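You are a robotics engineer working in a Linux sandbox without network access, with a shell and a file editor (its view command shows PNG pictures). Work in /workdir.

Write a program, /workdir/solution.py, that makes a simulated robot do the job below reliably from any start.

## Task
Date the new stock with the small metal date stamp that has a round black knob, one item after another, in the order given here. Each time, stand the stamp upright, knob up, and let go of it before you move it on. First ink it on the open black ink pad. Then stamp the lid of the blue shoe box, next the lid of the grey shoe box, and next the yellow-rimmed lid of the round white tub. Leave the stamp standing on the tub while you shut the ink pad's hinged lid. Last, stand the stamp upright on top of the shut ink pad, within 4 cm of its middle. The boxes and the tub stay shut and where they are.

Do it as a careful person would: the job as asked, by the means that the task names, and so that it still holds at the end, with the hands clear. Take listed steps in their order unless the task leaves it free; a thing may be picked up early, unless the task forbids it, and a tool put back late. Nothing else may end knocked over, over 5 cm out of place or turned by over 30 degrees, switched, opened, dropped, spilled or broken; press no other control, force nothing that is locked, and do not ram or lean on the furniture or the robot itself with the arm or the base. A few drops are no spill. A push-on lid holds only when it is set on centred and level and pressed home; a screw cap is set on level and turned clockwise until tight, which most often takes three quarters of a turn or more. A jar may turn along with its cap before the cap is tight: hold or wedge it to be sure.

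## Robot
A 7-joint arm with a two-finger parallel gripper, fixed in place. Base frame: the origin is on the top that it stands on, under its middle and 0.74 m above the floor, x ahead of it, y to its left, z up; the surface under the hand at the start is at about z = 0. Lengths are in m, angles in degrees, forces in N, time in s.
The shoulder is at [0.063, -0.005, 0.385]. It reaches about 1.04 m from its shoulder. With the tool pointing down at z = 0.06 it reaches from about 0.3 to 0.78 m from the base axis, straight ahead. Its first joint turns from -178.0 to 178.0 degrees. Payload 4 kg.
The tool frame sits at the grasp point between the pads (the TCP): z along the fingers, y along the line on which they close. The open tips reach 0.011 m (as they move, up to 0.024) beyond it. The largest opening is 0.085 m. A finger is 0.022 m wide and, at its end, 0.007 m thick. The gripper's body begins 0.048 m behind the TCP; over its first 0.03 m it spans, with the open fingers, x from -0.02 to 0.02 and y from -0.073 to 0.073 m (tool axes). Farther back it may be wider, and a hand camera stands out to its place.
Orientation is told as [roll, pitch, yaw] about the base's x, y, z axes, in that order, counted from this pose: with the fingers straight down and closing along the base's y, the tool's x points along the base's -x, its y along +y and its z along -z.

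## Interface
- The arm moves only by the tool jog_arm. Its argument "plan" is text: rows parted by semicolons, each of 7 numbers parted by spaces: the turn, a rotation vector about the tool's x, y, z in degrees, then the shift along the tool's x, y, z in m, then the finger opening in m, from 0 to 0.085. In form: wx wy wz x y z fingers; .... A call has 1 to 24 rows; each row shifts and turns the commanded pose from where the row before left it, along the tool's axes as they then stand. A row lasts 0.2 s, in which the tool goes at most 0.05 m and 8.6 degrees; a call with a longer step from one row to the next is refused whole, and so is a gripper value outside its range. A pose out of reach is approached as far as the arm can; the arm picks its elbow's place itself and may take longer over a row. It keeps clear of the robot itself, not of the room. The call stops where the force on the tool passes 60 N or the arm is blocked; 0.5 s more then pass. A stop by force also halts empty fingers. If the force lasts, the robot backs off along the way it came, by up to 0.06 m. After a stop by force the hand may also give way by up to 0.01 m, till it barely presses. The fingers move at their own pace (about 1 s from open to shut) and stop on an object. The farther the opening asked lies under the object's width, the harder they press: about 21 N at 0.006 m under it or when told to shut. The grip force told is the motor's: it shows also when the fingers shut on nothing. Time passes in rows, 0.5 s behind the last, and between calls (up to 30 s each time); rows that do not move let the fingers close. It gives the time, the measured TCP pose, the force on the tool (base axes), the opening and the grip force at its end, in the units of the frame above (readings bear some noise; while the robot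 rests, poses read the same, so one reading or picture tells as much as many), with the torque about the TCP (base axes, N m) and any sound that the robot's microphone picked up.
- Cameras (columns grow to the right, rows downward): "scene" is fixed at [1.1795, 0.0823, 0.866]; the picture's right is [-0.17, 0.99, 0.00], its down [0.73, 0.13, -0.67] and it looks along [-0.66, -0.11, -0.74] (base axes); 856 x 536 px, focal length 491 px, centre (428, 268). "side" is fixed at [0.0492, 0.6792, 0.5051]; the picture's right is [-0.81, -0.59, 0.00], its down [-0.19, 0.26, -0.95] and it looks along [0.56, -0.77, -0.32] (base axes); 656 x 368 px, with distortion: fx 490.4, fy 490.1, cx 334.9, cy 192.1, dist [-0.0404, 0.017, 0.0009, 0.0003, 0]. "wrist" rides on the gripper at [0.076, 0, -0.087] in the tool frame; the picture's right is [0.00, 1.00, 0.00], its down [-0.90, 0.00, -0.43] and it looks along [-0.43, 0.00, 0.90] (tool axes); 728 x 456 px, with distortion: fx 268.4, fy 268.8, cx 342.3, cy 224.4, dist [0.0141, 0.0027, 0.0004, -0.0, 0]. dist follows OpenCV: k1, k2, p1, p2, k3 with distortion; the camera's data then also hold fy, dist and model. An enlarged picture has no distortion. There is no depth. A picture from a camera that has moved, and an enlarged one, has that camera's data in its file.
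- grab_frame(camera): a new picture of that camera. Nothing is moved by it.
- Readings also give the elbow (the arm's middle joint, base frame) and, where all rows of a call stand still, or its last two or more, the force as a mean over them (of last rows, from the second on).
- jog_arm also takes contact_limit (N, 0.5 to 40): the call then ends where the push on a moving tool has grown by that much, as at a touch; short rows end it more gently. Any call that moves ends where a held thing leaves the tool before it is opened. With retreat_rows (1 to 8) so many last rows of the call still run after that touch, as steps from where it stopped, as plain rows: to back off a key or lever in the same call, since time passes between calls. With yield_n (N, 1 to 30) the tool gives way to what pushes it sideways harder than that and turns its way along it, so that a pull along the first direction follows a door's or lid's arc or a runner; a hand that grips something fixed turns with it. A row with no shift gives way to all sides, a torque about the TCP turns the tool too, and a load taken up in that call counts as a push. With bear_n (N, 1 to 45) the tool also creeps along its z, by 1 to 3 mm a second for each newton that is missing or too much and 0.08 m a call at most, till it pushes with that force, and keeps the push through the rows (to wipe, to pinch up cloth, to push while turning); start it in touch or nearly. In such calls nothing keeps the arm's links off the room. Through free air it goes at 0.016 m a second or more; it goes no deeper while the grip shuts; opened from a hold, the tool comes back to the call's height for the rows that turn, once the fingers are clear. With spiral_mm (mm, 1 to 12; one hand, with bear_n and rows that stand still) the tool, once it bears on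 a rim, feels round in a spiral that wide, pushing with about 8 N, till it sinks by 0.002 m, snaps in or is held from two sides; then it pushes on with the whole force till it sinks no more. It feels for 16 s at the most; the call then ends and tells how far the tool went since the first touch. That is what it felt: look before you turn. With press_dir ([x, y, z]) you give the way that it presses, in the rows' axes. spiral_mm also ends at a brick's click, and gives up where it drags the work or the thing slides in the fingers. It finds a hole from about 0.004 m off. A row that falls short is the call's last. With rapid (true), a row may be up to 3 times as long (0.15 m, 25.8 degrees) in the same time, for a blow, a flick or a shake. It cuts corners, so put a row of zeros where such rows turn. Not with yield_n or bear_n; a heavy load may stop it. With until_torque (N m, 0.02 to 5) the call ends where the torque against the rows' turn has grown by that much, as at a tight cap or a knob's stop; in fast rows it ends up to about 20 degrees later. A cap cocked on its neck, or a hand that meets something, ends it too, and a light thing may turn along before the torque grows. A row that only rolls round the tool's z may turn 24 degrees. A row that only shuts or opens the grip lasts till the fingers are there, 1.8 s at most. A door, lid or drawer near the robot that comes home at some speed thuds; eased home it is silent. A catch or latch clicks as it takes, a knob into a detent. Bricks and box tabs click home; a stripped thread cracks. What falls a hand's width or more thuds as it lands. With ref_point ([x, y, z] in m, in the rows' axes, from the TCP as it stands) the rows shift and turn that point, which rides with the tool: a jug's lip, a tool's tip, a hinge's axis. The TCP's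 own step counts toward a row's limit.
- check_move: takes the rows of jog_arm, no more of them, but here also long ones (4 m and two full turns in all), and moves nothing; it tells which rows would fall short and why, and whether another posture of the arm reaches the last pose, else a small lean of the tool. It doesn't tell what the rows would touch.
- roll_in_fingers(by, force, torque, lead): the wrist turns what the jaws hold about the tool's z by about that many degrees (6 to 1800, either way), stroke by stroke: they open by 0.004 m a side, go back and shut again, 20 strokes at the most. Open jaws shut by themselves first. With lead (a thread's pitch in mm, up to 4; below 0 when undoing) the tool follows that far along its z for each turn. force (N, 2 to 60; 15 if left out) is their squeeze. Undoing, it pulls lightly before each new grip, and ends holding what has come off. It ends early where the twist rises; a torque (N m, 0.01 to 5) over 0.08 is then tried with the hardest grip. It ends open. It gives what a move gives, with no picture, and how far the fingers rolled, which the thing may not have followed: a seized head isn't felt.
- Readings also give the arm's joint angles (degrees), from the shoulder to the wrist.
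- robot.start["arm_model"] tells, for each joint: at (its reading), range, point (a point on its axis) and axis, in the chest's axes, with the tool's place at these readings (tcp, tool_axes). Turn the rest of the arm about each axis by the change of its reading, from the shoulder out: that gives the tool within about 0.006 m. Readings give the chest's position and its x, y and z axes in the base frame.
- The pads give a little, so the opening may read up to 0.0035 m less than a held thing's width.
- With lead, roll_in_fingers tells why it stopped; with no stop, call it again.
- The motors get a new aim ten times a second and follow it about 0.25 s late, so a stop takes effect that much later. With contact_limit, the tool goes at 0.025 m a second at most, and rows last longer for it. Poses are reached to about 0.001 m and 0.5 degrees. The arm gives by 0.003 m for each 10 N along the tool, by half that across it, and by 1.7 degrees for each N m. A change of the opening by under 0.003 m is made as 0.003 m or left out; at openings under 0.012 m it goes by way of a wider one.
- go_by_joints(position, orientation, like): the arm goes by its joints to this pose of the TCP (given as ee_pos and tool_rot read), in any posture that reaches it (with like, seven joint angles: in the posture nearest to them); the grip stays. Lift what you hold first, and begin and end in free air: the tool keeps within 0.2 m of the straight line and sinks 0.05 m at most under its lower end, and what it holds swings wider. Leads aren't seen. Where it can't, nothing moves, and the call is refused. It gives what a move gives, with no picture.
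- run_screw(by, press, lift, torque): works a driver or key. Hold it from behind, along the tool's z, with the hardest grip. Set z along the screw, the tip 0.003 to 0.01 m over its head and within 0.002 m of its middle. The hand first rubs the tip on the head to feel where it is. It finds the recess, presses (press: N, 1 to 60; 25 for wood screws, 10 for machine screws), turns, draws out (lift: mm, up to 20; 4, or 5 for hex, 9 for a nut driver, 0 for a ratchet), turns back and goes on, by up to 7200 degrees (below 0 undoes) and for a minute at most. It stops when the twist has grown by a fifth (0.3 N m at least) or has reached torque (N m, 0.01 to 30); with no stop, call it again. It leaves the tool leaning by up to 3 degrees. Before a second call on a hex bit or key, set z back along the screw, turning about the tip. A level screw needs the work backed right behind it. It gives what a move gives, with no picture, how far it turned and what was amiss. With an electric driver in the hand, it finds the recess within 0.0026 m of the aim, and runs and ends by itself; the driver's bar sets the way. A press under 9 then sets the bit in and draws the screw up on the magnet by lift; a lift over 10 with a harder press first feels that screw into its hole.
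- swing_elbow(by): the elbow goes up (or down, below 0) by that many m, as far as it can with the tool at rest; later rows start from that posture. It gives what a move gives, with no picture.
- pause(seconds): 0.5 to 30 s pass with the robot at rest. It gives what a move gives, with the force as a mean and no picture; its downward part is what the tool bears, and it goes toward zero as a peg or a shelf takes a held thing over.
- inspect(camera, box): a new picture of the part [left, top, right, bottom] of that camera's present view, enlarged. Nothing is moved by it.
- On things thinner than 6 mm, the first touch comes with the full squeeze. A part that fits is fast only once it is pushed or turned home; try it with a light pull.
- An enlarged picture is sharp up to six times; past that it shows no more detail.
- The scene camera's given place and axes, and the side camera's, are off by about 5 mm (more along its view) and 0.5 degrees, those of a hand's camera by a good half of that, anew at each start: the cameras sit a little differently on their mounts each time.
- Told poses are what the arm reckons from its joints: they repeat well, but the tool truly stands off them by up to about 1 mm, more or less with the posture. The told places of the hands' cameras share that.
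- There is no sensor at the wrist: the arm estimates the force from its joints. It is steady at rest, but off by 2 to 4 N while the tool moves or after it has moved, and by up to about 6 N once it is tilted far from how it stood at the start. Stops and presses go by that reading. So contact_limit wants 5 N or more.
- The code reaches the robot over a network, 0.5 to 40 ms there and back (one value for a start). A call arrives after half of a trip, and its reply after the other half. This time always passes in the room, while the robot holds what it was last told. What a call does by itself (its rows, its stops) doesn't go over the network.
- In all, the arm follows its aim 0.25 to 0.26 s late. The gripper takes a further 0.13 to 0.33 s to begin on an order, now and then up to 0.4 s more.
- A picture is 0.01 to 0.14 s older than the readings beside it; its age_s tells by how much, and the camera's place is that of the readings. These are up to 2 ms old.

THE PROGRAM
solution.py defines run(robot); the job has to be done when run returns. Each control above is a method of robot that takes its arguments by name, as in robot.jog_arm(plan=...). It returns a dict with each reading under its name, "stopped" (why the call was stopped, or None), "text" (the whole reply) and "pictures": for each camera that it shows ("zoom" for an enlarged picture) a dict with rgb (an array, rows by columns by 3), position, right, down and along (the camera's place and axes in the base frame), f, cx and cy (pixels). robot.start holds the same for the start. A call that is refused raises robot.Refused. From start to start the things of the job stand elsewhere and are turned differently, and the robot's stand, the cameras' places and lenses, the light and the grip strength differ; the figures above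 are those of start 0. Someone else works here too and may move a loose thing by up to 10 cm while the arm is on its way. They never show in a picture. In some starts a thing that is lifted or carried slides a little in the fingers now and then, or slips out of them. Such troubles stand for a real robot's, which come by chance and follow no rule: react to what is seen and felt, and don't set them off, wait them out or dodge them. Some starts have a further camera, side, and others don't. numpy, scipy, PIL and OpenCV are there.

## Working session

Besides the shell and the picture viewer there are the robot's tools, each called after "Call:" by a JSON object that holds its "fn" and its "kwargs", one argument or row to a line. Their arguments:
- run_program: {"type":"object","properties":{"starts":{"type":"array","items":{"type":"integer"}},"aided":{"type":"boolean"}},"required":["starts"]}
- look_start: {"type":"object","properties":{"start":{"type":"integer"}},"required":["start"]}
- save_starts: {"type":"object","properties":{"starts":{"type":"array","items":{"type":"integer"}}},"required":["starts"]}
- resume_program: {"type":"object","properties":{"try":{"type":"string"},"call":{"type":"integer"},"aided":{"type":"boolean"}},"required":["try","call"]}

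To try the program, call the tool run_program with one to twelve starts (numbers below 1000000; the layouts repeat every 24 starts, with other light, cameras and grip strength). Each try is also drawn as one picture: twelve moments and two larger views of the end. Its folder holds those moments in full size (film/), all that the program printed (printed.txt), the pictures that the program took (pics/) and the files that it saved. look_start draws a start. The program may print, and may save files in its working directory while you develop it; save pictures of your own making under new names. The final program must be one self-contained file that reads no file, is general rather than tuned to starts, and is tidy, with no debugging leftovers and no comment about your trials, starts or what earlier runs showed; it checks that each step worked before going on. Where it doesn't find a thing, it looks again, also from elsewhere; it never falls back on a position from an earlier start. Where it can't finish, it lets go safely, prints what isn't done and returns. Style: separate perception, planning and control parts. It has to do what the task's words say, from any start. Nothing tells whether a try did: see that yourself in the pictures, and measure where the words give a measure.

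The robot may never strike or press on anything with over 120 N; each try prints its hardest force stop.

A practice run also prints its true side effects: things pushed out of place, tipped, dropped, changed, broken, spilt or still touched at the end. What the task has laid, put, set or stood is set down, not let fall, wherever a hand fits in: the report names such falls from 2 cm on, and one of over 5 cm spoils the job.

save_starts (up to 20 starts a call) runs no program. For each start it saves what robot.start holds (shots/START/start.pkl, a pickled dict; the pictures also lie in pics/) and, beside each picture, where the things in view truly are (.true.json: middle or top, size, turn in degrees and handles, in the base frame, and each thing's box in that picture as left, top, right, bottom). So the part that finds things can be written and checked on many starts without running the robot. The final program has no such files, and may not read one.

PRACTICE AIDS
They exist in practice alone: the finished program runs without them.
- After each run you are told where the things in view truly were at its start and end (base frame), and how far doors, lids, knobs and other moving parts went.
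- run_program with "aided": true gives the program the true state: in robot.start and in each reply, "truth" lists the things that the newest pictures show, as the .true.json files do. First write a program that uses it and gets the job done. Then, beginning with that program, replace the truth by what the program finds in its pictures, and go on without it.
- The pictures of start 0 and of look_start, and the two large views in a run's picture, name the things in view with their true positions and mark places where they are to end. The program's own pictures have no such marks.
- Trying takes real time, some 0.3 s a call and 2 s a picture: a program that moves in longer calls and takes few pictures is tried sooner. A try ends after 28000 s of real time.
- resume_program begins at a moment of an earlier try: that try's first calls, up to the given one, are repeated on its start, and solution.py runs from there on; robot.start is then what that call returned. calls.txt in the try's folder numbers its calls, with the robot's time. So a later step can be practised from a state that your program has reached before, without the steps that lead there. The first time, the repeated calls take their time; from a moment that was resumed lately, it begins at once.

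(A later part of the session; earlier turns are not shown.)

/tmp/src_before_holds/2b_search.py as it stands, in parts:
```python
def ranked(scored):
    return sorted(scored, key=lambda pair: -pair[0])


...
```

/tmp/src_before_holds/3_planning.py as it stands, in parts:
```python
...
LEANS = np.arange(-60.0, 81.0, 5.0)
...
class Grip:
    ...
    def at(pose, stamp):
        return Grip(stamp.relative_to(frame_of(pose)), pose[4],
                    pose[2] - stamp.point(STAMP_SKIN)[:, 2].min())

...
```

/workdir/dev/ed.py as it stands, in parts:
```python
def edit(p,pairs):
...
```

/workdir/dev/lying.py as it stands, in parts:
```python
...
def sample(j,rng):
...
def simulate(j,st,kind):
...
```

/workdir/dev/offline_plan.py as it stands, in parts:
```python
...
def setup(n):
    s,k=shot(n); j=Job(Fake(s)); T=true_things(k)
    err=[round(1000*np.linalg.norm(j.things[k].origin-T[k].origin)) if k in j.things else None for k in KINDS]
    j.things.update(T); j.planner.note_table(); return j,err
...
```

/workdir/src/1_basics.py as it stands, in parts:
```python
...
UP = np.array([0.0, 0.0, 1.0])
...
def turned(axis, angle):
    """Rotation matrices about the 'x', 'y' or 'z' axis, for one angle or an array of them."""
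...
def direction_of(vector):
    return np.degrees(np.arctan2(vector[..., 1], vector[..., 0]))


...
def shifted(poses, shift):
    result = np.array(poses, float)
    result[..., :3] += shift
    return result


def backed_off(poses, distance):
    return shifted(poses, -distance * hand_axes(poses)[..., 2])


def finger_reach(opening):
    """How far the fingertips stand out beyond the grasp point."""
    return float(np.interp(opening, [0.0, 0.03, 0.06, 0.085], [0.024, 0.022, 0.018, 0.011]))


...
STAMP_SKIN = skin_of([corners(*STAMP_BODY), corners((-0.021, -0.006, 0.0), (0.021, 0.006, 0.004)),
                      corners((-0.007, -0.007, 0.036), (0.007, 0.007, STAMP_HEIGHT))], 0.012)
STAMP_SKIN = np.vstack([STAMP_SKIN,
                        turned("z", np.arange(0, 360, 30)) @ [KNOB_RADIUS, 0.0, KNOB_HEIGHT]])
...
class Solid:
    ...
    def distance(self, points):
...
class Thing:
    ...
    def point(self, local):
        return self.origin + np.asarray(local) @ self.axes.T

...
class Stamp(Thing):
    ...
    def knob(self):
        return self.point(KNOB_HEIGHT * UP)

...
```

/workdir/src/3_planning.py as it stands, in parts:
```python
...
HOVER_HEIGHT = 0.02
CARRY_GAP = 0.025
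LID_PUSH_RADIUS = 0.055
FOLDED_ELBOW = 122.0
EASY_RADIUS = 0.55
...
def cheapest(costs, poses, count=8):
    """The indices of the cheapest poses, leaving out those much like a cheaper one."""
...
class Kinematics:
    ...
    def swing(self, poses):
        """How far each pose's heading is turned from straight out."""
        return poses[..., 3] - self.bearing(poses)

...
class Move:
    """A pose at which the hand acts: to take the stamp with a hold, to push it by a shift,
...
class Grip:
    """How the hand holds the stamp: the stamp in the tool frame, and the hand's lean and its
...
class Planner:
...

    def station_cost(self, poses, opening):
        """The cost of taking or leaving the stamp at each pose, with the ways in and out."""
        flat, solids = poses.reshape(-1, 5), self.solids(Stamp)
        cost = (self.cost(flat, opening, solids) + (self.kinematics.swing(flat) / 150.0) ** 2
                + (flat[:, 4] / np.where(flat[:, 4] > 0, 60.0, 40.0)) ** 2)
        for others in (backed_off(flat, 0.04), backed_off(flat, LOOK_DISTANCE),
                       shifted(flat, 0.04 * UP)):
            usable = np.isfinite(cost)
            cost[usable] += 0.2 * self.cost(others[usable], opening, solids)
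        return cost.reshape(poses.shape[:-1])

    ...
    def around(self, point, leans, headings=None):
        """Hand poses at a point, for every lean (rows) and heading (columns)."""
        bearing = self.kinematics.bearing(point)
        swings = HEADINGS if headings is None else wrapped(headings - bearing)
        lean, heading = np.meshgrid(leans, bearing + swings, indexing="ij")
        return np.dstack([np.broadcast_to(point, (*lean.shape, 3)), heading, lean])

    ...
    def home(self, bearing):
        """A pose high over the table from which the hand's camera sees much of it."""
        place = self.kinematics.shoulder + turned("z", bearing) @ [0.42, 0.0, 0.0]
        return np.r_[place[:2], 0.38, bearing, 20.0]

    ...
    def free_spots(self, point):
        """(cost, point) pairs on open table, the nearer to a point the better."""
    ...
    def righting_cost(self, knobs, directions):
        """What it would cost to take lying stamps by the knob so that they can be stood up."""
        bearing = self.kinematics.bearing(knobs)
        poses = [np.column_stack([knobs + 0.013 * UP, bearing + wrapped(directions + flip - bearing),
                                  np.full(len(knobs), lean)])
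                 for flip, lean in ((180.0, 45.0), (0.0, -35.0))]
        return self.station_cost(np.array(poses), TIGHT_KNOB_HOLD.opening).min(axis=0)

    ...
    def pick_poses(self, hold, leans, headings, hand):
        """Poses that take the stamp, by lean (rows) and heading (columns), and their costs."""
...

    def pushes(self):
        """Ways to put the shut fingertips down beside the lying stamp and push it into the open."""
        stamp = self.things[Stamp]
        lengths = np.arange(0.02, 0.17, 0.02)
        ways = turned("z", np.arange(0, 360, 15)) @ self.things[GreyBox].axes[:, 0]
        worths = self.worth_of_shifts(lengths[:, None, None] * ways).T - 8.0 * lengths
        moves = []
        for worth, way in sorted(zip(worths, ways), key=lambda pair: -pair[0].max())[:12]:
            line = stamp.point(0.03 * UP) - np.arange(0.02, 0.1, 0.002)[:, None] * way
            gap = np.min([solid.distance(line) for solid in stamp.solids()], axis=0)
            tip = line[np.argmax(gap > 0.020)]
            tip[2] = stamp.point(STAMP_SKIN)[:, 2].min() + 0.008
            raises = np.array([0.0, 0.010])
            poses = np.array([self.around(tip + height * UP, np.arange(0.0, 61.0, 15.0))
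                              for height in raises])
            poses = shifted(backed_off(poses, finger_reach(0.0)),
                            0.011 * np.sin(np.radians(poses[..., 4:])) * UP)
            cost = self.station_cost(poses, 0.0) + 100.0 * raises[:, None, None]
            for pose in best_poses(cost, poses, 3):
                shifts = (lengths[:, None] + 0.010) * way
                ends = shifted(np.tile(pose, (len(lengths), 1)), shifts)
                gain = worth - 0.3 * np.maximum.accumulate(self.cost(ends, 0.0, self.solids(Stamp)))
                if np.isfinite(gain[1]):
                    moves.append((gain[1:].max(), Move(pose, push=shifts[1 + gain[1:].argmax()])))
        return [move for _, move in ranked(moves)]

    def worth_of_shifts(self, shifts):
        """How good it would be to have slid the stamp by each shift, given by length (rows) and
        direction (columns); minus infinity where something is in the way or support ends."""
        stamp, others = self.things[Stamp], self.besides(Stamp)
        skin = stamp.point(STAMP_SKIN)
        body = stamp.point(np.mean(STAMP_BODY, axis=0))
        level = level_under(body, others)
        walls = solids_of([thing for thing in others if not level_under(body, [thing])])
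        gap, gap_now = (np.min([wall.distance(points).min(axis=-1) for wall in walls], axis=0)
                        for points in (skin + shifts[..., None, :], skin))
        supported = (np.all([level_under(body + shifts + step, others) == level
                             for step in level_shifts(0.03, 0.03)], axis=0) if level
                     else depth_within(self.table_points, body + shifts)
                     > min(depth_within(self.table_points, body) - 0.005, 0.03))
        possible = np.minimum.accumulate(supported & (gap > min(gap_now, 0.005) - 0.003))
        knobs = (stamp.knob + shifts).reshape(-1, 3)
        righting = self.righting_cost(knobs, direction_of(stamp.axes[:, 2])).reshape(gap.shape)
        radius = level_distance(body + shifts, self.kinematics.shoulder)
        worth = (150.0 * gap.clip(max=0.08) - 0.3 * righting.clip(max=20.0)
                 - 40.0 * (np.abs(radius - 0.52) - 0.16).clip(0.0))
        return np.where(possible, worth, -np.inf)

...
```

```bash
cd /workdir; cat src/2a_engine.py; cat dev/lying.py dev/lib.py dev/drop.py dev/tap.py dev/lg.sh dev/ed.py dev/lying_case.py
```

```text
# ======================================================================================
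# Perception
# ======================================================================================


def block_mesh(low, high, spacing):
    return Mesh(corners(low, high), spacing)


def round_mesh(profile, spacing, sides=24):
    """A part turned about z, from its (radius, height) profile."""
    turns = turned("z", np.arange(sides) * 360.0 / sides)
    return Mesh(np.vstack([turns @ [radius, 0.0, height] for radius, height in profile]), spacing)


STAMP_MESHES = [
    block_mesh((-0.0234, -0.0125, 0.0043), (0.0234, 0.0125, 0.0356), 0.003),
    round_mesh([(0.0078, 0.036), (0.0068, 0.052)], 0.004, 16),
    round_mesh([(0.0040, 0.046), (0.0146, 0.0665), (0.0146, 0.0720), (0.0132, 0.0770),
                (0.0075, 0.0800), (0.001, STAMP_HEIGHT)], 0.004)]
TRAY_MESH = block_mesh((-PAD_HALF[0], -PAD_HALF[1], 0.0), (*PAD_HALF, PAD_TRAY_TOP), 0.005)
LID_MESH = block_mesh((-PAD_HALF[0], -2 * PAD_HALF[1], 0.0),
                      (PAD_HALF[0], 0.0, LID_THICKNESS), 0.005)
LID_BACK_MESH = block_mesh((-PAD_HALF[0], -2 * PAD_HALF[1], LID_THICKNESS - 0.001),
                           (PAD_HALF[0], 0.0, LID_THICKNESS), 0.05)
BOX_MESHES = [block_mesh((-BOX_HALF[0], -BOX_HALF[1], 0.084), (*BOX_HALF, BOX_TOP), 0.015),
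              block_mesh((-0.156, -0.096, 0.0), (0.156, 0.096, 0.090), 0.015)]
TUB_MESHES = [round_mesh([(TUB_RADIUS, 0.102), (TUB_RADIUS, TUB_TOP)], 0.008, 36),
              round_mesh([(0.048, 0.0), (0.055, 0.105)], 0.010, 36)]


def meshes_of(*things):
    """The things' convex parts, each with the frame that it is given in."""
    parts = []
    for thing in things:
        if isinstance(thing, Pad):
            parts += [(TRAY_MESH, thing), (LID_MESH, thing.lid())]
        else:
            meshes = {Stamp: STAMP_MESHES, Tub: TUB_MESHES}.get(type(thing), BOX_MESHES)
            parts += [(mesh, thing) for mesh in meshes]
    return parts


def hidden_by(parts, eye, points):
    hidden = np.zeros(len(points), bool)
    for mesh, frame in parts:
        hidden |= mesh.hides(frame.local(eye), frame.local(points))
    return hidden


@dataclass(frozen=True)
class Camera:
    position: np.ndarray
    axes: np.ndarray
    focal: np.ndarray
    centre: np.ndarray
    size: np.ndarray

    @staticmethod
    def of(picture, shift=0.0):
        return Camera(np.array(picture["position"]) + shift,
                      np.column_stack([picture["right"], picture["down"], picture["along"]]),
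                      np.array([picture["f"], picture.get("fy", picture["f"])]),
                      np.array([picture["cx"], picture["cy"]]) - 0.5,
                      np.array(picture["rgb"].shape[1::-1]))

    def depth(self, points):
        return (points - self.position) @ self.axes[:, 2]

    def project(self, points):
        local = (points - self.position) @ self.axes
        return self.centre + self.focal * local[..., :2] / np.maximum(local[..., 2:], 1e-3)

    def pixels_per_metre(self, point):
        return self.focal[0] / max(self.depth(point), 0.02)

    def box_around(self, point, radius):
        """The part of the picture that shows a point's surroundings, or None."""
        middle, half = self.project(point), radius * self.pixels_per_metre(point)
        if (middle < 0).any() or (middle > self.size).any():
            return None
        box = np.clip([middle - half, middle + half], 0, self.size)
        return box.round().astype(int).ravel().tolist()


def table_level(rgb):
    """How bright the red table shows in a picture; other colours are judged against it."""
    red, green, blue = rgb.reshape(-1, 3).T.astype(float)
    levels = red[(red > 1.5 * green) & (red > 1.5 * blue) & (red > 40.0)]
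    return float(np.median(levels)) if len(levels) > 500 else 140.0


class View:
    """A picture without distortion, its camera, and where the robot blocks the sight."""

    def __init__(self, picture, robot_parts, level, shift=0.0):
        self.camera = camera = Camera.of(picture, shift)
        self.project = camera.project
        self.level = level
        self.rgb = np.ascontiguousarray(picture["rgb"], np.uint8)
        if np.any(picture.get("dist", 0)):
            matrix = np.vstack([np.column_stack([np.diag(camera.focal), camera.centre]), UP])
            self.rgb = cv2.undistort(self.rgb, matrix, np.array(picture["dist"], float))
        self.free = np.zeros(self.rgb.shape[:2], np.uint8)
        self.free[5:-5, 5:-5] = 1
        self.paint(self.free, robot_parts, 0)
        self.edge_maps = {}

    def paint(self, image, parts, value):
        """Fill the silhouettes of convex parts, given by their corners."""
        for part in parts:
            if self.camera.depth(part).min() > 0.005:
                hull = cv2.convexHull(self.project(part).round().astype(np.int32))
                cv2.fillConvexPoly(image, hull, value)

    def shows(self, points):
        return lookup(self.free, self.project(points)) > 0

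    @cached_property
    def colours(self):
        smooth = cv2.GaussianBlur(self.rgb.astype(np.float32), (0, 0), 0.8)
        r, g, b = cv2.split(smooth / self.level + 0.01)
        brightness = np.maximum(np.maximum(r, g), b)
        red = (g < 0.62 * r) & (b < 0.66 * r) & (r > 0.25)
        blue = (b > 1.9 * r) & (g > 1.35 * r) & (b > 0.35)
        neutral = (g > 0.9 * r) & (g < 1.35 * r) & (b > 0.9 * r) & (b < 1.6 * r)
        return {"red": red, "blue": blue, "yellow": (b < 0.65 * g) & (g > 0.72 * r) & (g > 0.4),
                "grey": neutral & (brightness > 0.62) & (brightness < 1.4),
                "black": (brightness < 0.7) & ~red & ~blue,
                "dark": (brightness < 1.0) & ~red & ~blue}

    def edges(self, blur):
        """Edge strength (0 to 1) and doubled direction, as one complex number per pixel."""
        blur = 2.0 ** (round(2 * np.log2(max(blur, 0.7))) / 2)
        if blur not in self.edge_maps:
            smooth = cv2.GaussianBlur(np.log(self.rgb + np.float32(20.0)), (0, 0), blur)
            dx, dy = (cv2.Sobel(smooth, cv2.CV_32F, *order) * (blur / 8)
                      for order in ((1, 0), (0, 1)))
            xx, yy, xy = (cv2.transform(product, np.ones((1, 3)) / 3)
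                          for product in (dx * dx, dy * dy, dx * dy))
            strength = np.sqrt(xx + yy) + 1e-6
            self.edge_maps[blur] = ((xx - yy + 2j * xy) / (strength * (strength + 0.025))
                                    * self.free).astype(np.complex64)
        return self.edge_maps[blur]


def lookup(image, pixels):
    """The image's values at the nearest pixels; its border stands for all that is outside."""
    columns = np.clip(pixels[..., 0] + 0.5, 0, image.shape[1] - 1).astype(np.intp)
    rows = np.clip(pixels[..., 1] + 0.5, 0, image.shape[0] - 1).astype(np.intp)
    return image[rows, columns]


class Outline:
    """The edges that a thing would show in a view, as short weighted pieces."""

    def __init__(self, view, parts, others=()):
        self.view = view
        eye, pieces = view.camera.position, []
        for index, (mesh, frame) in enumerate(parts):
            points, steps = mesh.edges_seen_from(frame.local(eye))
            points, steps = frame.point(points), steps @ frame.axes.T
            seen = ~hidden_by(parts[:index] + parts[index + 1:], eye, points)
            pieces.append((points[seen], steps[seen], np.full(seen.sum(), index)))
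        self.points, steps, self.part = (np.concatenate(column) for column in zip(*pieces))
        self.pixels = view.project(self.points)
        along = view.project(self.points + steps / 2) - view.project(self.points - steps / 2)
        self.scale = view.camera.pixels_per_metre(self.points.mean(axis=0))
        self.normals = unit(along) @ [[0.0, 1.0], [-1.0, 0.0]]
        self.lengths = np.linalg.norm(along, axis=1) / self.scale
        self.in_sight = ~hidden_by(others, eye, self.points)
        self.facing = (self.normals @ [1.0, -1j]) ** 2

    def match(self, pixels, blur):
        """How well the picture's edges at these pixels run along the pieces (-1 to 1)."""
        return (lookup(self.view.edges(blur * self.scale), pixels) * self.facing).real

    def share_seen(self):
        return self.lengths @ (self.in_sight & self.view.shows(self.points)) / self.lengths.sum()

    def scores(self, shifts, blur):
        """The mean match, for each of several small shifts of the thing."""
        middle = self.points.mean(axis=0)
        moves = self.view.project(middle + shifts) - self.view.project(middle)
        pixels = self.pixels + moves[:, None]
        weights = self.lengths * self.in_sight
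        seen = lookup(self.view.free, pixels) @ weights
        return self.match(pixels, blur) @ weights / (0.75 * seen + 0.25 * self.lengths.sum())

    def pull(self, reach, blur):
        """For each piece: the gradient of its offset across the edge with its position,
        the offset to the edges nearby (m), and the weight that this finding deserves."""
        offsets = np.linspace(-2.5, 2.5, 21)[:, None] * reach
        match = self.match(self.pixels + (offsets * self.scale)[..., None] * self.normals, blur)
        votes = np.maximum(match, 0.0) ** 4 * np.exp(-0.5 * (offsets / reach) ** 2)
        total = votes.sum(axis=0) + 1e-9
        gradient = np.stack([((self.view.project(self.points + 1e-4 * axis) - self.pixels)
                              * self.normals).sum(axis=1) for axis in np.eye(3)], axis=1)
        weight = self.lengths * self.in_sight * total / (total + 0.2)
        return gradient / (1e-4 * self.scale), (votes * offsets).sum(axis=0) / total, weight


def refined(thing, view, give, others, grain):
    """Fit a thing's outline to a picture's edges. `give` tells how far it may plausibly be
    off: along x, y and z (m), about them (degrees), and in a pad's lid angle."""
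    give = np.r_[give[:3], np.radians(give[3:]), np.zeros(7 - len(give))]
    moved = np.zeros(7)
    for reach in grain * np.r_[np.geomspace(1.5, 0.5, 7), [0.5] * 3]:
        outline = Outline(view, meshes_of(thing), others)
        gradient, offset, weight = outline.pull(reach, max(grain, reach) / 2)
        swing = np.zeros(len(offset))
        if isinstance(thing, Pad):
            arms = outline.points - thing.lid().origin
            swing = np.cross(gradient, arms) @ thing.axes[:, 0] * (outline.part == 1)
        turn = np.cross(outline.points - thing.origin, gradient)
        rows = np.column_stack([gradient, turn, swing]) * give
        weighted = rows.T * weight / (0.02 * reach ** 2)
        step = np.linalg.solve(np.eye(7) + weighted @ rows, 1.5 * weighted @ offset - moved)
        moved, step = moved + step, step * give
        thing = replace(thing, origin=thing.origin + step[:3],
                        axes=Rotation.from_rotvec(step[3:6]).as_matrix() @ thing.axes)
        if isinstance(thing, Pad):
            thing = replace(thing, lid_angle=max(thing.lid_angle + np.degrees(step[6]), 0.0))
    return thing


def level_shifts(radius, step):
    line = np.arange(-int(radius / step), int(radius / step) + 1) * step
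    shifts = np.array(list(itertools.product(line, line, [0.0])))
    return shifts[np.linalg.norm(shifts, axis=1) <= radius]


import sys
args=sys.argv[1:]; __name__='x'
exec(open('dev/offline_plan.py').read())
def sample(j,rng):
    T=j.things; order=[Pad,BlueBox,GreyBox,Tub,Pad]
    while True:
        i=rng.integers(4); a,b=T[order[i]].origin,T[order[i+1]].origin
        p=a+(b-a)*rng.uniform()+np.r_[rng.normal(0,.045,2),0]
        side=rng.uniform()<.15
        ax=turned('z',rng.uniform(0,360))@turned('x',90. if side else 88.)@turned('z',90. if side else 0.)
        others=[t for k,t in T.items() if k is not Stamp]
        lev=float(level_under(p,others))
        if 0<lev<.05: continue
        st=Stamp(p-ax@[0,0,.03],ax); sk=st.point(STAMP_SKIN); st=st.moved((lev-sk[:,2].min()+.0005)*UP)
        if gaps(st.point(STAMP_SKIN),solids_of(others)).min()<0: continue
        return st,order[i+1],lev
def simulate(j,st,kind):
    pl,K=j.planner,j.kinematics; j.things[Stamp]=st
    hand=pl.home(K.bearing(st.origin)); post=K.postures(frame_of(hand)); out=''
    def go(goal,op,grip):
        nonlocal hand,post
        r=pl.route(frame_of(hand),post,goal,op,grip)
        if r: hand,post=goal,r.last
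        return bool(r)
    for _ in range(7):
        mv=next((m for m in pl.picks(kind,hand) if go(backed_off(m.pose,.1),READY_OPENING,None)),None)
        if mv is None: return out+' NOPICK'
        if mv.push is not None:
            j.things[Stamp]=j.things[Stamp].moved(mv.push); out+=' push%d'%(100*np.linalg.norm(mv.push)); hand=backed_off(shifted(mv.pose,mv.push),.1); continue
        hand=mv.pose; post=min(K.postures(frame_of(hand)),flipped(K.postures(frame_of(hand))),key=lambda q:np.abs(q-post).sum())
        g=Grip.at(mv.pose,mv.hold,j.things.pop(Stamp))
        if not st.upright: hand=shifted(hand,pl.way_out(frame_of(hand),g))
        pc=next((m for m in pl.placings(g,kind,hand) if go(shifted(m.pose,.02*UP),0.,g)),None)
        if pc is None: return out+' NOPLACE'
        j.things[Stamp]=g.stamp.placed_in(frame_of(pc.pose)); hand=backed_off(pc.pose,.1)
        if pc.on_target: return out+' L%d ok'%mv.pose[4]
        out+=' %s%d '%('L' if mv.hold.on_knob else 'B',mv.pose[4])+('stand' if j.things[Stamp].upright else 'lay')
    return out+' LOOP'
if args and args[0]!='-':
  for n in range(int(args[0]),int(args[1])):
    j,_=setup(n); rng=np.random.default_rng(n)
    for c in range(int(args[2])):
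        st,kind,lev=sample(j,rng); t0=time.time()
        wall=np.min([s.distance(st.point(STAMP_SKIN)).min() for s in solids_of([t for k,t in j.things.items() if k is not Stamp and (lev==0)])] or [9])
        print(n,c,kind.__name__,np.round(st.knob,2).tolist(),'r%.2f'%level_distance(st.knob,SH),'dir%d'%wrapped(direction_of(st.axes[:,2])-j.kinematics.bearing(st.knob)),'wall%d'%(1000*wall),simulate(j,st,kind),'%.0fs'%(time.time()-t0),flush=True)
exec(open('dev/common.py').read())
for f in('src/1_basics.py','src/2a_engine.py','src/2b_search.py','src/3_planning.py','src/4_control.py','src/5_job.py','dev/vis.py'): exec(open(f).read())
import re
np.set_printoptions(precision=3,suppress=True,linewidth=200)
def calls_before(run,prefix):
    out=[]; last=None
    for l in open(f'runs/{run}/log.txt'):
        m=re.match(r'\s+(\d+) (inspect|grab_frame)',l)
        if m: last=int(m.group(1))
        if l.startswith(prefix): out.append(last)
    return out
_cal={}
def calib(run):
    if run not in _cal:
        offs=[0.]; lev=None
        for f in sorted(glob.glob(f'runs/{run}/rec*.pkl'))[:6]:
            d=load(f)
            if lev is None: lev={k:table_level(p['rgb']) for k,p in d['pictures'].items()}
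            if 'wrist' in d['pictures'] and d['reading']['opening']>.08: offs.append(camera_offset(View(d['pictures']['wrist'],(),lev['wrist']),tool_frame(d['reading']),d['reading']['opening']))
        _cal[run]=np.median(offs),lev
    return _cal[run]
def rec_view(run,n,cam=None):
    d=load(f'runs/{run}/rec{n:03d}.pkl'); off,lev=calib(run); cam=cam or list(d['pictures'])[0]; name='wrist' if cam=='zoom' else cam
    r=d['reading']; parts=robot_parts(r,SH); T=true_things(d['known'])
    if abs(r['opening']-.0294)<.004 and Stamp in T:
        st=T.pop(Stamp); fr=tool_frame(r); st=replace(st,origin=fr.origin-.07*UP); parts+=[st.point(m.vertices) for m in STAMP_MESHES]
    return View(d['pictures'][cam],parts,lev[name],off*tool_frame(r).axes[:,1]*(name=='wrist')),T,d

DROPS=4
def _steps(self):
    arm=self.arm; robot=arm.robot; rng=np.random.default_rng(int(abs(robot.start['pictures']['scene']['position'][0])*1e6)%100000+SEED); order=[Pad,BlueBox,GreyBox,Tub,Pad]
    def make(i):
        state={}
        def work():
            kind=order[i+1]
            if not state:
                if not arm.grip:
                    self.take_stamp(kind); return False
                T=self.things; a,b=T[order[i]].origin,T[kind].origin
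                for _ in range(60):
                    p=a+(b-a)*rng.uniform(.1,.9)+np.r_[rng.normal(0,.02,2),0]
                    pose=np.r_[p[:2],rng.uniform(.235,.27),self.kinematics.bearing(p)+rng.uniform(-50,50),arm.grip.lean+rng.uniform(-25,25)]
                    if np.isfinite(self.planner.cost(pose[None],.03,self.planner.solids())[0]) and self.travel(pose): break
                state['t']=arm.reading['clock']; v=arm.frame.axes.T@unit(b-a)*.015
                robot.jog_arm(plan='; '.join('0 0 0 %.4f %.4f %.4f 0.04'%tuple(v) for _ in range(5)))
                robot.log('DROP',i,np.round(pose,3).tolist())
                arm.order(robot.jog_arm,plan='0 0 0 0 0 0 0')
            done=self.stand_stamp_on(kind)
            if done: print('   OK',kind.__name__,'after %.0f s'%(arm.reading['clock']-state['t']),'call',robot.n)
            return done
        return work
    return [('survey',self.survey)]+[('drop%d'%k,make(int(rng.integers(4)))) for k in range(DROPS)]
Job.steps=_steps
ROUNDS_PER_STEP=12
def extra_traces(trace,tap):
    f=Job.find
    def find(self,last):
        f(self,last)
        if isinstance(last,Stamp): print('   found',brief(self.things[Stamp],tap),'call',tap.n)
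    Job.find=find


import pickle, time
class Tap:
    """dev wrapper: logs calls and truth"""
    def __init__(s,robot):
        s.robot=robot; s.start=robot.start; s.Refused=robot.Refused; s.n=0; s.known={}; s.last=robot.start; s.f=open('log.txt','w'); s.t0=time.process_time(); s.pics=0
        s.note(robot.start,'start')
    def log(s,*a): print(*a,file=s.f,flush=True)
    def note(s,r,name):
        if 'ee_pos' in r: s.last=r
        for t in r.get('truth',[]):
            key=t['name']
            if key=='box lid':
                old=[k for k in s.known if k.startswith('box') and np.linalg.norm(np.subtract(s.known[k]['centre'],t['centre']))<0.2]
                key=old[0] if old else 'box%d'%sum(k.startswith('box') for k in s.known)
            elif key not in('date stamp','ink pad','ink pad lid','lid'): continue
            if key in s.known and key!='date stamp' and key!='ink pad lid' and np.linalg.norm(np.subtract(s.known[key]['centre'],t['centre']))>0.003:
                for out in(print,s.log): out('MOVED',s.last['clock'],key,s.known[key]['centre'],t['centre'],s.known[key].get('yaw'),t.get('yaw'))
            s.known[key]=t
        if r.get('pictures'):
            s.pics+=1
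            pics={k:dict(v,rgb=cv2.imencode('.jpg',v['rgb'],[1,97])[1]) for k,v in r['pictures'].items()}
            pickle.dump(dict(tag=name,pictures=pics,known=dict(s.known),reading={k:v for k,v in s.last.items() if k not in('pictures','truth')}),open('rec%03d.pkl'%s.n,'wb'))
    def __getattr__(s,name):
        f=getattr(s.robot,name)
        def call(**k):
            try: r=f(**k)
            except s.Refused as e: s.log('   REFUSED',name,str(e)[:300]); raise
            s.n+=1; s.note(r,name)
            if name=='check_move':
                if 'short' in r['text']: s.log('  ',s.n,'chk',r['text'][:170])
            elif 'ee_pos' in r:
                extra=[l for l in r['text'].split('\n') if l.split(':')[0] not in('clock','ee_pos','tool_rot','contact_force','ft_torque','opening','gripper_force','joint angles','elbow','chest position','chest axes','mean force',"joints allow a turn about the tool's z of")]
                s.log('  ',s.n,name[:3],r['clock'],r['ee_pos'],r['tool_rot'],r['opening'],np.round(r['joint angles']).astype(int).tolist(),np.round(r['contact_force']).astype(int).tolist(),r['stopped'] or '',str(extra)[:260] if extra else '')
                if any(w in r['text'] for w in('leant','blocked','left the')): print('NOTE',s.n,r['clock'],str(extra)[:200])
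            else: s.log('  ',s.n,name,k)
            return r
        return call
def brief(x,tap=None):
    if isinstance(x,Thing):
        out='%s(%s yaw %.0f'%(type(x).__name__,np.round(x.origin,3).tolist(),direction_of(x.axes[:,0]))
        if isinstance(x,Stamp): out+=' tilt %.0f dir %.0f'%(x.tilt,direction_of(x.axes[:,2]))
        if isinstance(x,Pad): out+=' lid %.0f'%x.lid_angle
        keys={Stamp:['date stamp'],Pad:['ink pad'],Tub:['lid']}.get(type(x),['box0','box1'])
        ts=[tap.known[k] for k in keys if k in tap.known] if tap else []
        if ts:
            c=x.point([0,0,.0405]) if isinstance(x,Stamp) else x.origin
            t=min(ts,key=lambda t:np.linalg.norm(c[:2]-t['centre'][:2]))
            out+=' ERR %s tyaw %s'%(np.round((c-t['centre'])*1000)[:3 if isinstance(x,Stamp) else 2].astype(int).tolist(),t.get('yaw'))
            if isinstance(x,Stamp): out+=' ttilt %s'%t.get('tilt')
            if isinstance(x,Pad) and 'ink pad lid' in tap.known: out+=' tlid %s'%tap.known['ink pad lid']['now']
        return out+')'
    if isinstance(x,np.ndarray): return str(np.round(x,3).tolist()) if x.size<8 else 'array%s'%(x.shape,)
    if isinstance(x,(list,tuple)): return '['+', '.join(brief(y,tap) for y in x[:5])+']'
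    if isinstance(x,float): return '%.3f'%x
    if isinstance(x,type): return x.__name__
    if isinstance(x,Move): return 'Move(%s %s %s)'%(brief(x.pose),x.hold or brief(x.push),x.on_target)
    if isinstance(x,(bool,int,str,type(None),np.bool_)): return str(x)
    return '..'
_run=run
def run(robot):
    tap=Tap(robot); count={}
    def trace(cls,name,loud=False,after=None):
        f=getattr(cls,name)
        def g(self,*a,**k):
            count[name]=count.get(name,0)+1; head='%s(%s)'%(name,', '.join(brief(x) for x in a if not callable(x) or isinstance(x,type)))
            if loud: tap.log('>>',head)
            t=time.process_time()
            try: r=f(self,*a,**k)
            except (Setback,Unfinished) as e:
                tap.log('<<',name,'RAISED',repr(e))
                if not getattr(e,'told',0): print('SETBACK',tap.n,tap.last['clock'],name,e); e.told=1
                raise
            tap.log('<<',head if not loud else name,'->',brief(r,tap),after(self) if after else '','%.1fs'%(time.process_time()-t)); return r
        setattr(cls,name,g)
    allthings=lambda s:'\n      '+'\n      '.join(brief(t,tap) for t in s.things.values())
    for n in('take_stamp','put_stamp','push','find','examine','recover','shut_pad','inspect_pad','go_home','set_down','withdraw'): trace(Job,n,True)
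    for n in('still_there','travel_for'): trace(Job,n)
    for n in('measure','candidates','sight'): trace(Eyes,n)
    trace(Eyes,'discover',after=allthings); trace(Eyes,'review',after=allthings); trace(Eyes,'measure_lid',after=lambda s:brief(s.things[Pad],tap))
    if 'extra_traces' in globals(): extra_traces(trace,tap)
    _run(tap)
    print('calls',tap.n,'pics',tap.pics,'clock',tap.last['clock'],'cpu %.0f'%(time.process_time()-tap.t0),{k:count.get(k,0) for k in('take_stamp','put_stamp','push','find','shut_pad','go_home')})
# usage: lg.sh run start-pattern nlines
grep -v -E '^      (Blue|Grey|Tub|Stamp|Pad)|<< review|grab_frame|<< sight|<< still_there.*True|<< discover' runs/$1/log.txt | awk -v p="$2" 'index($0,p){f=1} f' | sed -e 's/stopped in row [0-9]*: the force on the tool changed.*/TOUCH/' -e 's/, /,/g' | cut -c1-${W:-230} | head -${3:-60}
def edit(p,pairs):
    p='/workdir/src/'+p; s=open(p).read()
    for a,b in pairs:
        if isinstance(a,tuple):
            assert s.count(a[0])==1,(p,a[0],s.count(a[0]))
            i=s.index(a[0]); j=s.index(a[1],i) if a[1] else len(s); s=s[:i]+b+s[j:]
        else:
            assert s.count(a)==1,(p,a,s.count(a)); s=s.replace(a,b)
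    open(p,'w').write(s)
import sys
cases=[tuple(map(int,a.split(':'))) for a in sys.argv[1:]]; sys.argv=['x','-']
exec(open('dev/lying.py').read())
ims=[]
for n,c in cases:
    j,_=setup(n); rng=np.random.default_rng(n)
    for _ in range(c+1): st,kind,lev=sample(j,rng)
    im=np.full((400,400,3),255,np.uint8); o=st.knob
    P=lambda p:(np.array([200,200])+(p[...,:2]-o[:2])*[1,-1]*800).astype(np.int32)
    for k,t in list(j.things.items())+[(None,st)]:
        if k is Stamp: continue
        for m,f in meshes_of(t): cv2.polylines(im,[cv2.convexHull(P(f.point(m.vertices)))],True,(0,0,255) if k is None else (0,0,0),1)
    cv2.line(im,tuple(P(o).tolist()),tuple(P(SH).tolist()),(200,200,0),1)
    res=simulate(j,st,kind); cv2.putText(im,f'{n}:{c} {res}',(5,15),0,.5,(255,0,0)); ims.append(im); print(n,c,res)
while len(ims)%3: ims.append(0*ims[0])
cv2.imwrite('dev/s.png',np.vstack([np.hstack(ims[i:i+3]) for i in range(0,len(ims),3)]))
```

```bash
cd /workdir; cat dev/offline_plan.py; grep -v ' ok' /tmp/l.txt; OMP_NUM_THREADS=1 python dev/lying_case.py 3:11 6:5 7:4 9:0 9:1 9:2 13:0 14:11 15:8 17:4 18:10 19:2
```

```text
exec(open('dev/common.py').read())
for f in('src/1_basics.py','src/2a_engine.py','src/2b_search.py','src/3_planning.py','src/4_control.py','src/5_job.py','dev/vis.py'): exec(open(f).read())
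class Fake:
    def __init__(s,st): s.start=st
def setup(n):
    s,k=shot(n); j=Job(Fake(s)); T=true_things(k)
    err=[round(1000*np.linalg.norm(j.things[k].origin-T[k].origin)) if k in j.things else None for k in KINDS]
    j.things.update(T); j.planner.note_table(); return j,err
if __name__=='__main__':
  for n in range(int(sys.argv[1]),int(sys.argv[2])):
    t0=time.time(); j,err=setup(n); pl=j.planner; K=j.kinematics; line=f'{n} {err} '
    hand=pl.viewpoints(j.things[Pad],.27,4)[0]; j4=0; post=K.postures(frame_of(hand))
    assert np.allclose(K.forward(post)[2].axes,hand_axes(hand)) and np.allclose(K.forward(flipped(post))[2].origin,hand[:3])
    def go(goal,op,grip):
        global hand,j4
        global post
        r=pl.route(frame_of(hand),post,goal,op,grip)
        if r: j4=max(j4,r.first[3],r.last[3]); post=r.last; fl=np.abs(r.last-r.first)[4]>120
        hand=goal; return ('F' if fl else '') if r else '!'
    for i,kind in enumerate((Pad,BlueBox,GreyBox,Tub,Pad)):
        if i==4:
            sw=pl.lid_sweeps(hand); line+=' lid(%d,%d)'%(K.swing(sw[0][0]),sw[0][0][4])+go(sw[0][0],READY_OPENING,None); j.things[Pad]=replace(j.things[Pad],lid_angle=0.)
        mv=next(pl.picks(kind,hand)); f=go(backed_off(mv.pose,.1),READY_OPENING,None); hand=mv.pose
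        g=Grip.at(mv.pose,mv.hold,j.things.pop(Stamp)); pc=next(pl.placings(g,kind,hand)); lo=pl.lookouts(pc.pose,g); f+=go(lo[0],0.,g); f+=go(shifted(pc.pose,.02*UP),0.,g)
        j.things[Stamp]=g.stamp.placed_in(frame_of(pc.pose)); hand=backed_off(pc.pose,.1)
        line+=' %s[L%d %d>%d o%d c%.0f+%.0f%s%s%s]'%(kind.__name__[0],mv.pose[4],K.swing(mv.pose),K.swing(pc.pose),1000*level_distance(j.things[Stamp].origin,j.things[kind].origin),pl.arm_cost(K.postures(frame_of(mv.pose[None])))[0],pl.arm_cost(K.postures(frame_of(pc.pose[None])))[0],'' if pc.on_target else ' STOPOVER','' if len(lo)>1 else ' NOLOOK',f)
    print(line,'J4',round(j4),'%.0fs'%(time.time()-t0),flush=True)
2 1 GreyBox [0.69, 0.41, 0.14] r0.75 dir79 wall9000  L20 lay L-10 lay L-10 lay L-10 lay L-10 lay L-10 lay L-10 lay LOOP 8s
3 11 GreyBox [0.53, -0.18, 0.02] r0.50 dir-173 wall6  NOPICK 1s
5 1 Pad [1.06, 0.08, 0.13] r1.00 dir46 wall9000  push5 push5 push5 push5 push5 push5 push5 LOOP 2s
6 5 BlueBox [0.75, 0.15, 0.02] r0.70 dir59 wall8  NOPICK 0s
7 4 Tub [0.33, 0.01, 0.02] r0.27 dir-138 wall6  NOPICK 0s
9 0 GreyBox [0.6, -0.13, 0.02] r0.56 dir-106 wall0  NOPICK 0s
9 1 Pad [1.01, 0.17, 0.02] r0.97 dir13 wall28  NOPICK 0s
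9 2 BlueBox [0.71, -0.01, 0.02] r0.65 dir-167 wall0  NOPICK 0s
13 0 Pad [0.63, -0.03, 0.02] r0.57 dir-106 wall3  NOPICK 0s
14 11 GreyBox [0.59, -0.11, 0.02] r0.54 dir-107 wall15  NOPICK 1s
15 8 Tub [0.63, -0.09, 0.02] r0.58 dir-72 wall10  NOPICK 0s
16 0 Tub [1.04, 0.07, 0.13] r0.99 dir-27 wall9000  push5 push5 push5 push5 push5 push5 push5 LOOP 2s
17 4 GreyBox [0.64, -0.19, 0.02] r0.61 dir1 wall6  NOPICK 0s
18 10 Tub [0.56, -0.09, 0.02] r0.51 dir176 wall12  NOPICK 0s
19 2 Tub [0.62, -0.12, 0.02] r0.57 dir-94 wall3  push5 NOPICK 1s
3 11  NOPICK
6 5  NOPICK
7 4  NOPICK
9 0  NOPICK
9 1  NOPICK
9 2  NOPICK
13 0  NOPICK
14 11  NOPICK
15 8  NOPICK
17 4  NOPICK
18 10  NOPICK
19 2  push5 NOPICK
```

View /workdir/dev/s.png

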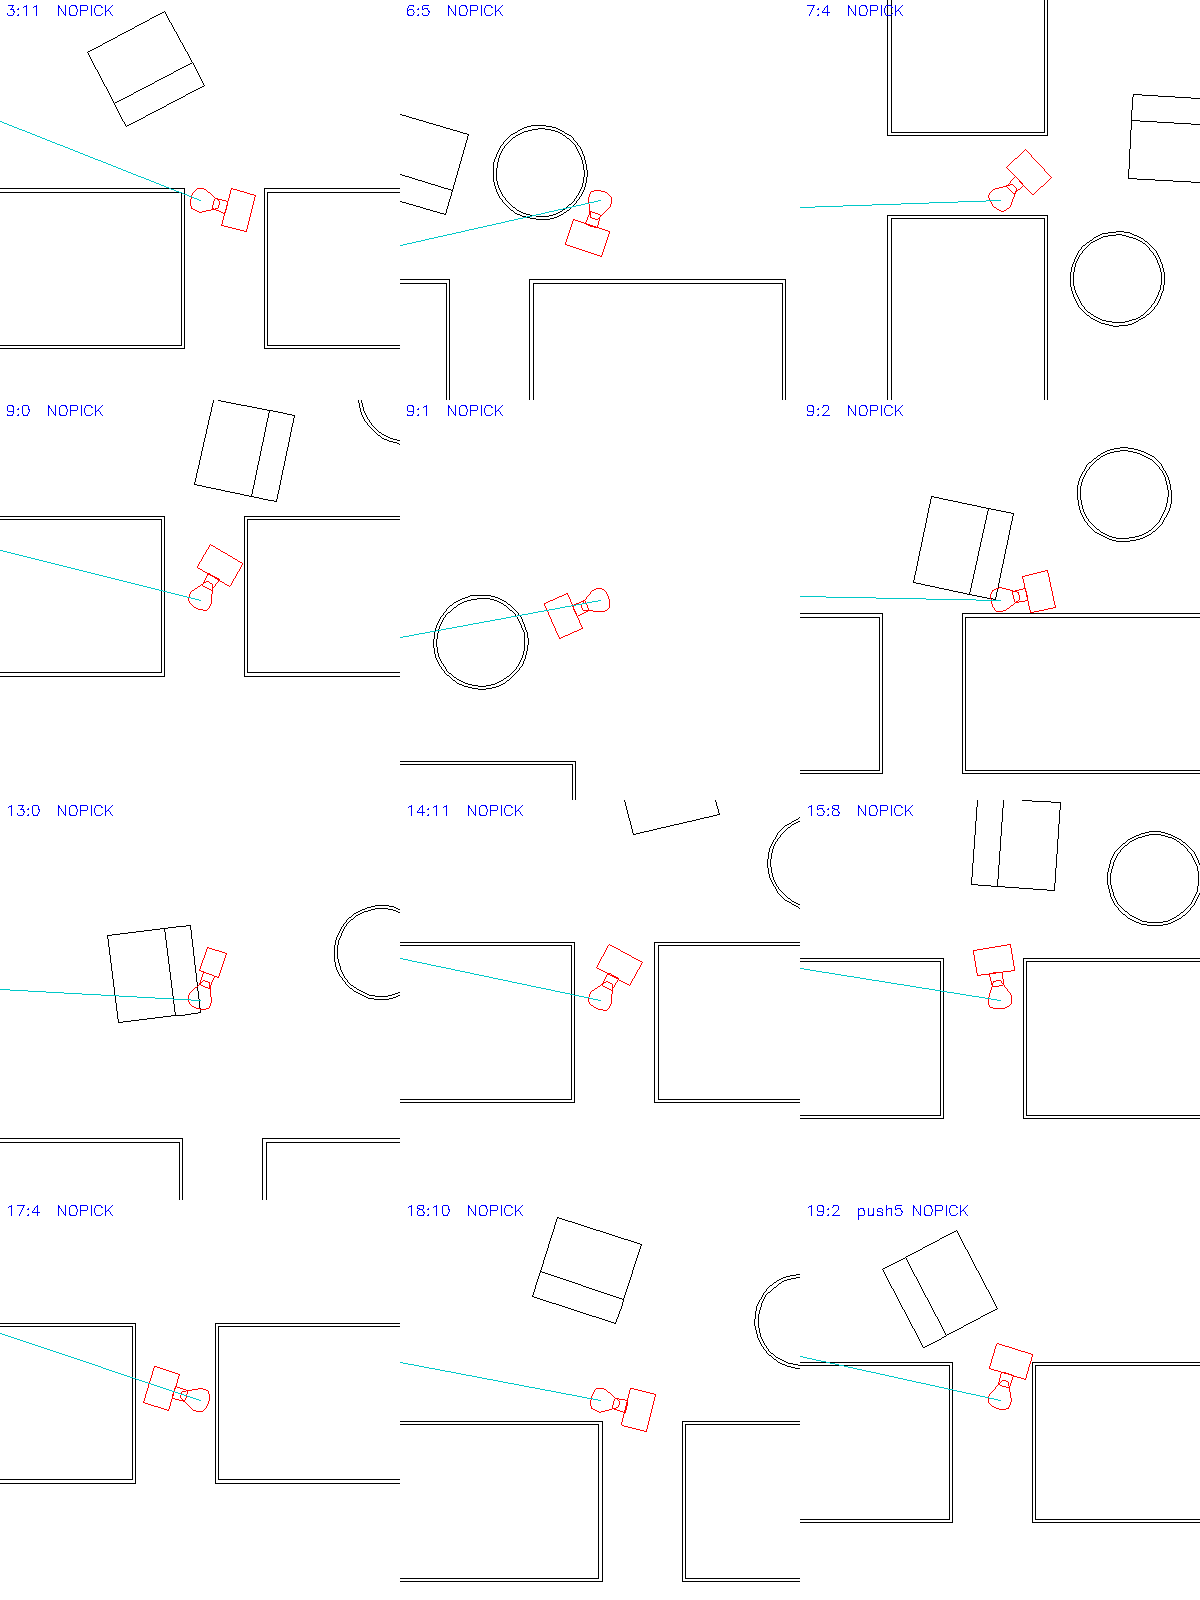

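```bash
cd /workdir; cat > /tmp/e1.py <<'EOF'
exec(open('/workdir/dev/ed.py').read())
edit('3_planning.py',[
('''    def station_cost(self, poses, opening):
        """The cost of taking or leaving the stamp at each pose, with the ways in and out."""
        flat, solids = poses.reshape(-1, 5), self.solids(Stamp)
        cost = (self.cost(flat, opening, solids) + (self.kinematics.swing(flat) / 150.0) ** 2
''','''    def station_cost(self, poses, opening, least=0.005):
        """The cost of taking or leaving the stamp at each pose, with the ways in and out."""
        flat, solids = poses.reshape(-1, 5), self.solids(Stamp)
        cost = (self.cost(flat, opening, solids, least) + (self.kinematics.swing(flat) / 150.0) ** 2
'''),
('''            cost[usable] += 0.2 * self.cost(others[usable], opening, solids)
''','''            cost[usable] += 0.2 * self.cost(others[usable], opening, solids, least)
'''),
(('    def pushes(self):','    def worth_of_shifts'),'''    def push_starts(self, way):
        """Poses with the shut fingertips down beside the stamp, to push it one way: (cost, pose)."""
        stamp = self.things[Stamp]
        line = stamp.point(0.025 * UP) - np.arange(0.02, 0.1, 0.002)[:, None] * way
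        gap = np.min([solid.distance(line) for solid in stamp.solids()], axis=0)
        foot = np.r_[line[np.argmax(gap > 0.018), :2], stamp.point(STAMP_SKIN)[:, 2].min()]
        heights = np.array([0.007, 0.013, 0.019])
        leans = [-20.0, -5.0, 0.0, 5.0, 15.0, 30.0, 45.0, 60.0]
        headings = direction_of(way) + np.arange(0.0, 360.0, 15.0)
        poses = np.array([self.around(foot + height * UP, leans, headings) for height in heights])
        poses = shifted(backed_off(poses, finger_reach(0.0)),
                        0.011 * np.abs(np.sin(np.radians(poses[..., 4:]))) * UP)
        cost = self.station_cost(poses, 0.0, TIGHT_GAP) + 100.0 * heights[:, None, None]
        cost, poses = cost.ravel(), poses.reshape(-1, 5)
        return [(cost[index], poses[index]) for index in cheapest(cost, poses, 6)]

    def pushes(self):
        """Ways to push the lying stamp into the open."""
        lengths = np.arange(0.02, 0.17, 0.02)
        ways = turned("z", np.arange(0, 360, 15)) @ self.things[GreyBox].axes[:, 0]
        worths = self.worth_of_shifts(lengths[:, None, None] * ways).T - 8.0 * lengths
        moves = []
        for worth, way in zip(worths, ways):
            shifts = (lengths[:, None] + 0.008) * way
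            for cost, pose in self.push_starts(way) if np.isfinite(worth[1]) else []:
                ends = shifted(np.tile(pose, (len(lengths), 1)), shifts)
                costs = self.cost(ends, 0.0, self.solids(Stamp), TIGHT_GAP)
                gains = (worth - 0.2 * (cost + np.maximum.accumulate(costs)))[1:]
                moves.append((gains.max(), Move(pose, push=shifts[1 + gains.argmax()])))
        return [move for gain, move in ranked(moves) if np.isfinite(gain)]

'''),
('CARRY_GAP = 0.025\n','CARRY_GAP = 0.025\nTIGHT_GAP = 0.002\n'),
])
EOF
python /tmp/e1.py; OMP_NUM_THREADS=1 python dev/lying_case.py 3:11 6:5 7:4 9:0 9:1 9:2 13:0 14:11 15:8 17:4 18:10 19:2 2:1 5:1 16:0
```

```text
3 11  push10 L0 lay L45 ok
6 5  push6 L-10 lay L-15 ok
7 4  push8 B-10 lay L45 ok
9 0  push4 push4 NOPICK
9 1  NOPICK
9 2  NOPICK
13 0  push12 B10 lay L50 ok
14 11  push10 B0 lay L-10 ok
15 8  push4 B10 lay L-10 ok
17 4  push16 B0 lay L-10 ok
18 10  push4 B-10 lay L-25 ok
19 2  push16 L-10 ok
2 1  L20 lay L-10 lay L-10 lay L-10 lay L-10 lay L-10 lay L-10 lay LOOP
5 1  push4 push4 push4 push4 push4 push4 push4 LOOP
16 0  push4 push4 push4 push4 push4 push4 push4 LOOP
```

```bash
cd /workdir; cat > /tmp/d.py <<'EOF'
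import sys
sys.argv=['x','-']
exec(open('dev/lying.py').read())
np.set_printoptions(precision=3,suppress=True,linewidth=200)
n,c=2,1
j,_=setup(n); rng=np.random.default_rng(n)
for _ in range(c+1): st,kind,lev=sample(j,rng)
pl=j.planner
simulate(j,st,kind)
s=j.things[Stamp]; print(s.origin,s.knob,s.tilt,direction_of(s.axes[:,2]),s.axes)
print(pl.righting_cost(s.knob[None],direction_of(s.axes[:,2])))
hand=pl.home(30)
headings = direction_of(s.axes[:, 2]) + np.array([0.0, 180.0])
cost,poses=pl.pick_poses(TIGHT_KNOB_HOLD,LEANS,headings,hand)
for L,cc,pp in zip(LEANS,cost,poses): print(L,cc,[Grip.at(p,TIGHT_KNOB_HOLD,s).standing_lean for p in pp], Grip.at(pp[0],TIGHT_KNOB_HOLD,s).stamp.axes[:,2])
print(pl.free_spots(s.knob))
EOF
OMP_NUM_THREADS=1 python /tmp/d.py
```

```text
[0.344 0.251 0.013] [0.36  0.319 0.015] 88.0 76.85654263364381 [[-0.974 -0.008  0.227]
 [ 0.227 -0.034  0.973]
 [ 0.     0.999  0.035]]
[6.9]
-60.0 [inf inf] [np.float64(27.999999999999996), None] [ 0.469 -0.    -0.883]
-55.0 [inf inf] [np.float64(32.99999999999999), None] [ 0.545 -0.    -0.839]
-50.0 [inf inf] [np.float64(37.99999999999999), None] [ 0.616 -0.    -0.788]
-45.0 [inf inf] [np.float64(43.0), None] [ 0.682 -0.    -0.731]
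-40.0 [7.611   inf] [np.float64(48.0), None] [ 0.743 -0.    -0.669]
-35.0 [6.997   inf] [np.float64(52.999999999999986), None] [ 0.799 -0.    -0.602]
-30.0 [6.655   inf] [np.float64(57.99999999999999), None] [ 0.848 -0.    -0.53 ]
-25.0 [7.263   inf] [np.float64(62.999999999999986), None] [ 0.891 -0.    -0.454]
-20.0 [6.819   inf] [np.float64(68.0), None] [ 0.927 -0.    -0.375]
-15.0 [5.725 6.511] [np.float64(72.99999999999999), None] [ 0.956 -0.    -0.292]
-10.0 [4.256 5.371] [np.float64(78.0), None] [ 0.978 -0.    -0.208]
-5.0 [3.445 5.934] [None, None] [ 0.993 -0.    -0.122]
0.0 [3.38  6.135] [None, None] [ 0.999 -0.    -0.035]
5.0 [3.797 6.517] [None, None] [ 0.999 -0.     0.052]
10.0 [3.958 7.132] [None, None] [ 0.99  -0.     0.139]
15.0 [4.83  8.732] [None, None] [ 0.974 -0.     0.225]
20.0 [   inf 10.168] [None, None] [ 0.951 -0.     0.309]
25.0 [   inf 11.241] [None, None] [ 0.921 -0.     0.391]
30.0 [inf inf] [None, np.float64(-57.99999999999999)] [ 0.883 -0.     0.469]
35.0 [inf inf] [None, np.float64(-52.99999999999999)] [ 0.839 -0.     0.545]
40.0 [inf inf] [None, np.float64(-47.99999999999999)] [ 0.788 -0.     0.616]
45.0 [inf inf] [None, np.float64(-43.0)] [ 0.731 -0.     0.682]
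50.0 [inf inf] [None, np.float64(-37.99999999999999)] [ 0.669 -0.     0.743]
55.0 [inf inf] [None, np.float64(-32.999999999999986)] [ 0.602 -0.     0.799]
60.0 [inf inf] [None, np.float64(-27.999999999999996)] [ 0.53  -0.     0.848]
65.0 [inf inf] [None, np.float64(-22.999999999999993)] [ 0.454 -0.     0.891]
70.0 [inf inf] [None, np.float64(-17.999999999999996)] [ 0.375 -0.     0.927]
75.0 [inf inf] [None, np.float64(-12.99999999999999)] [ 0.292 -0.     0.956]
80.0 [inf inf] [None, np.float64(-7.999999999999996)] [ 0.208 -0.     0.978]
[(np.float64(3.308869367627593), array([0.36, 0.32, 0.  ])), (np.float64(4.827618433753552), array([0.58, 0.56, 0.  ])), (np.float64(5.210235943240244), array([0.44, 0.36, 0.  ])), (np.float64(6.8392983907181275), array([0.56, 0.48, 0.  ]))]
```

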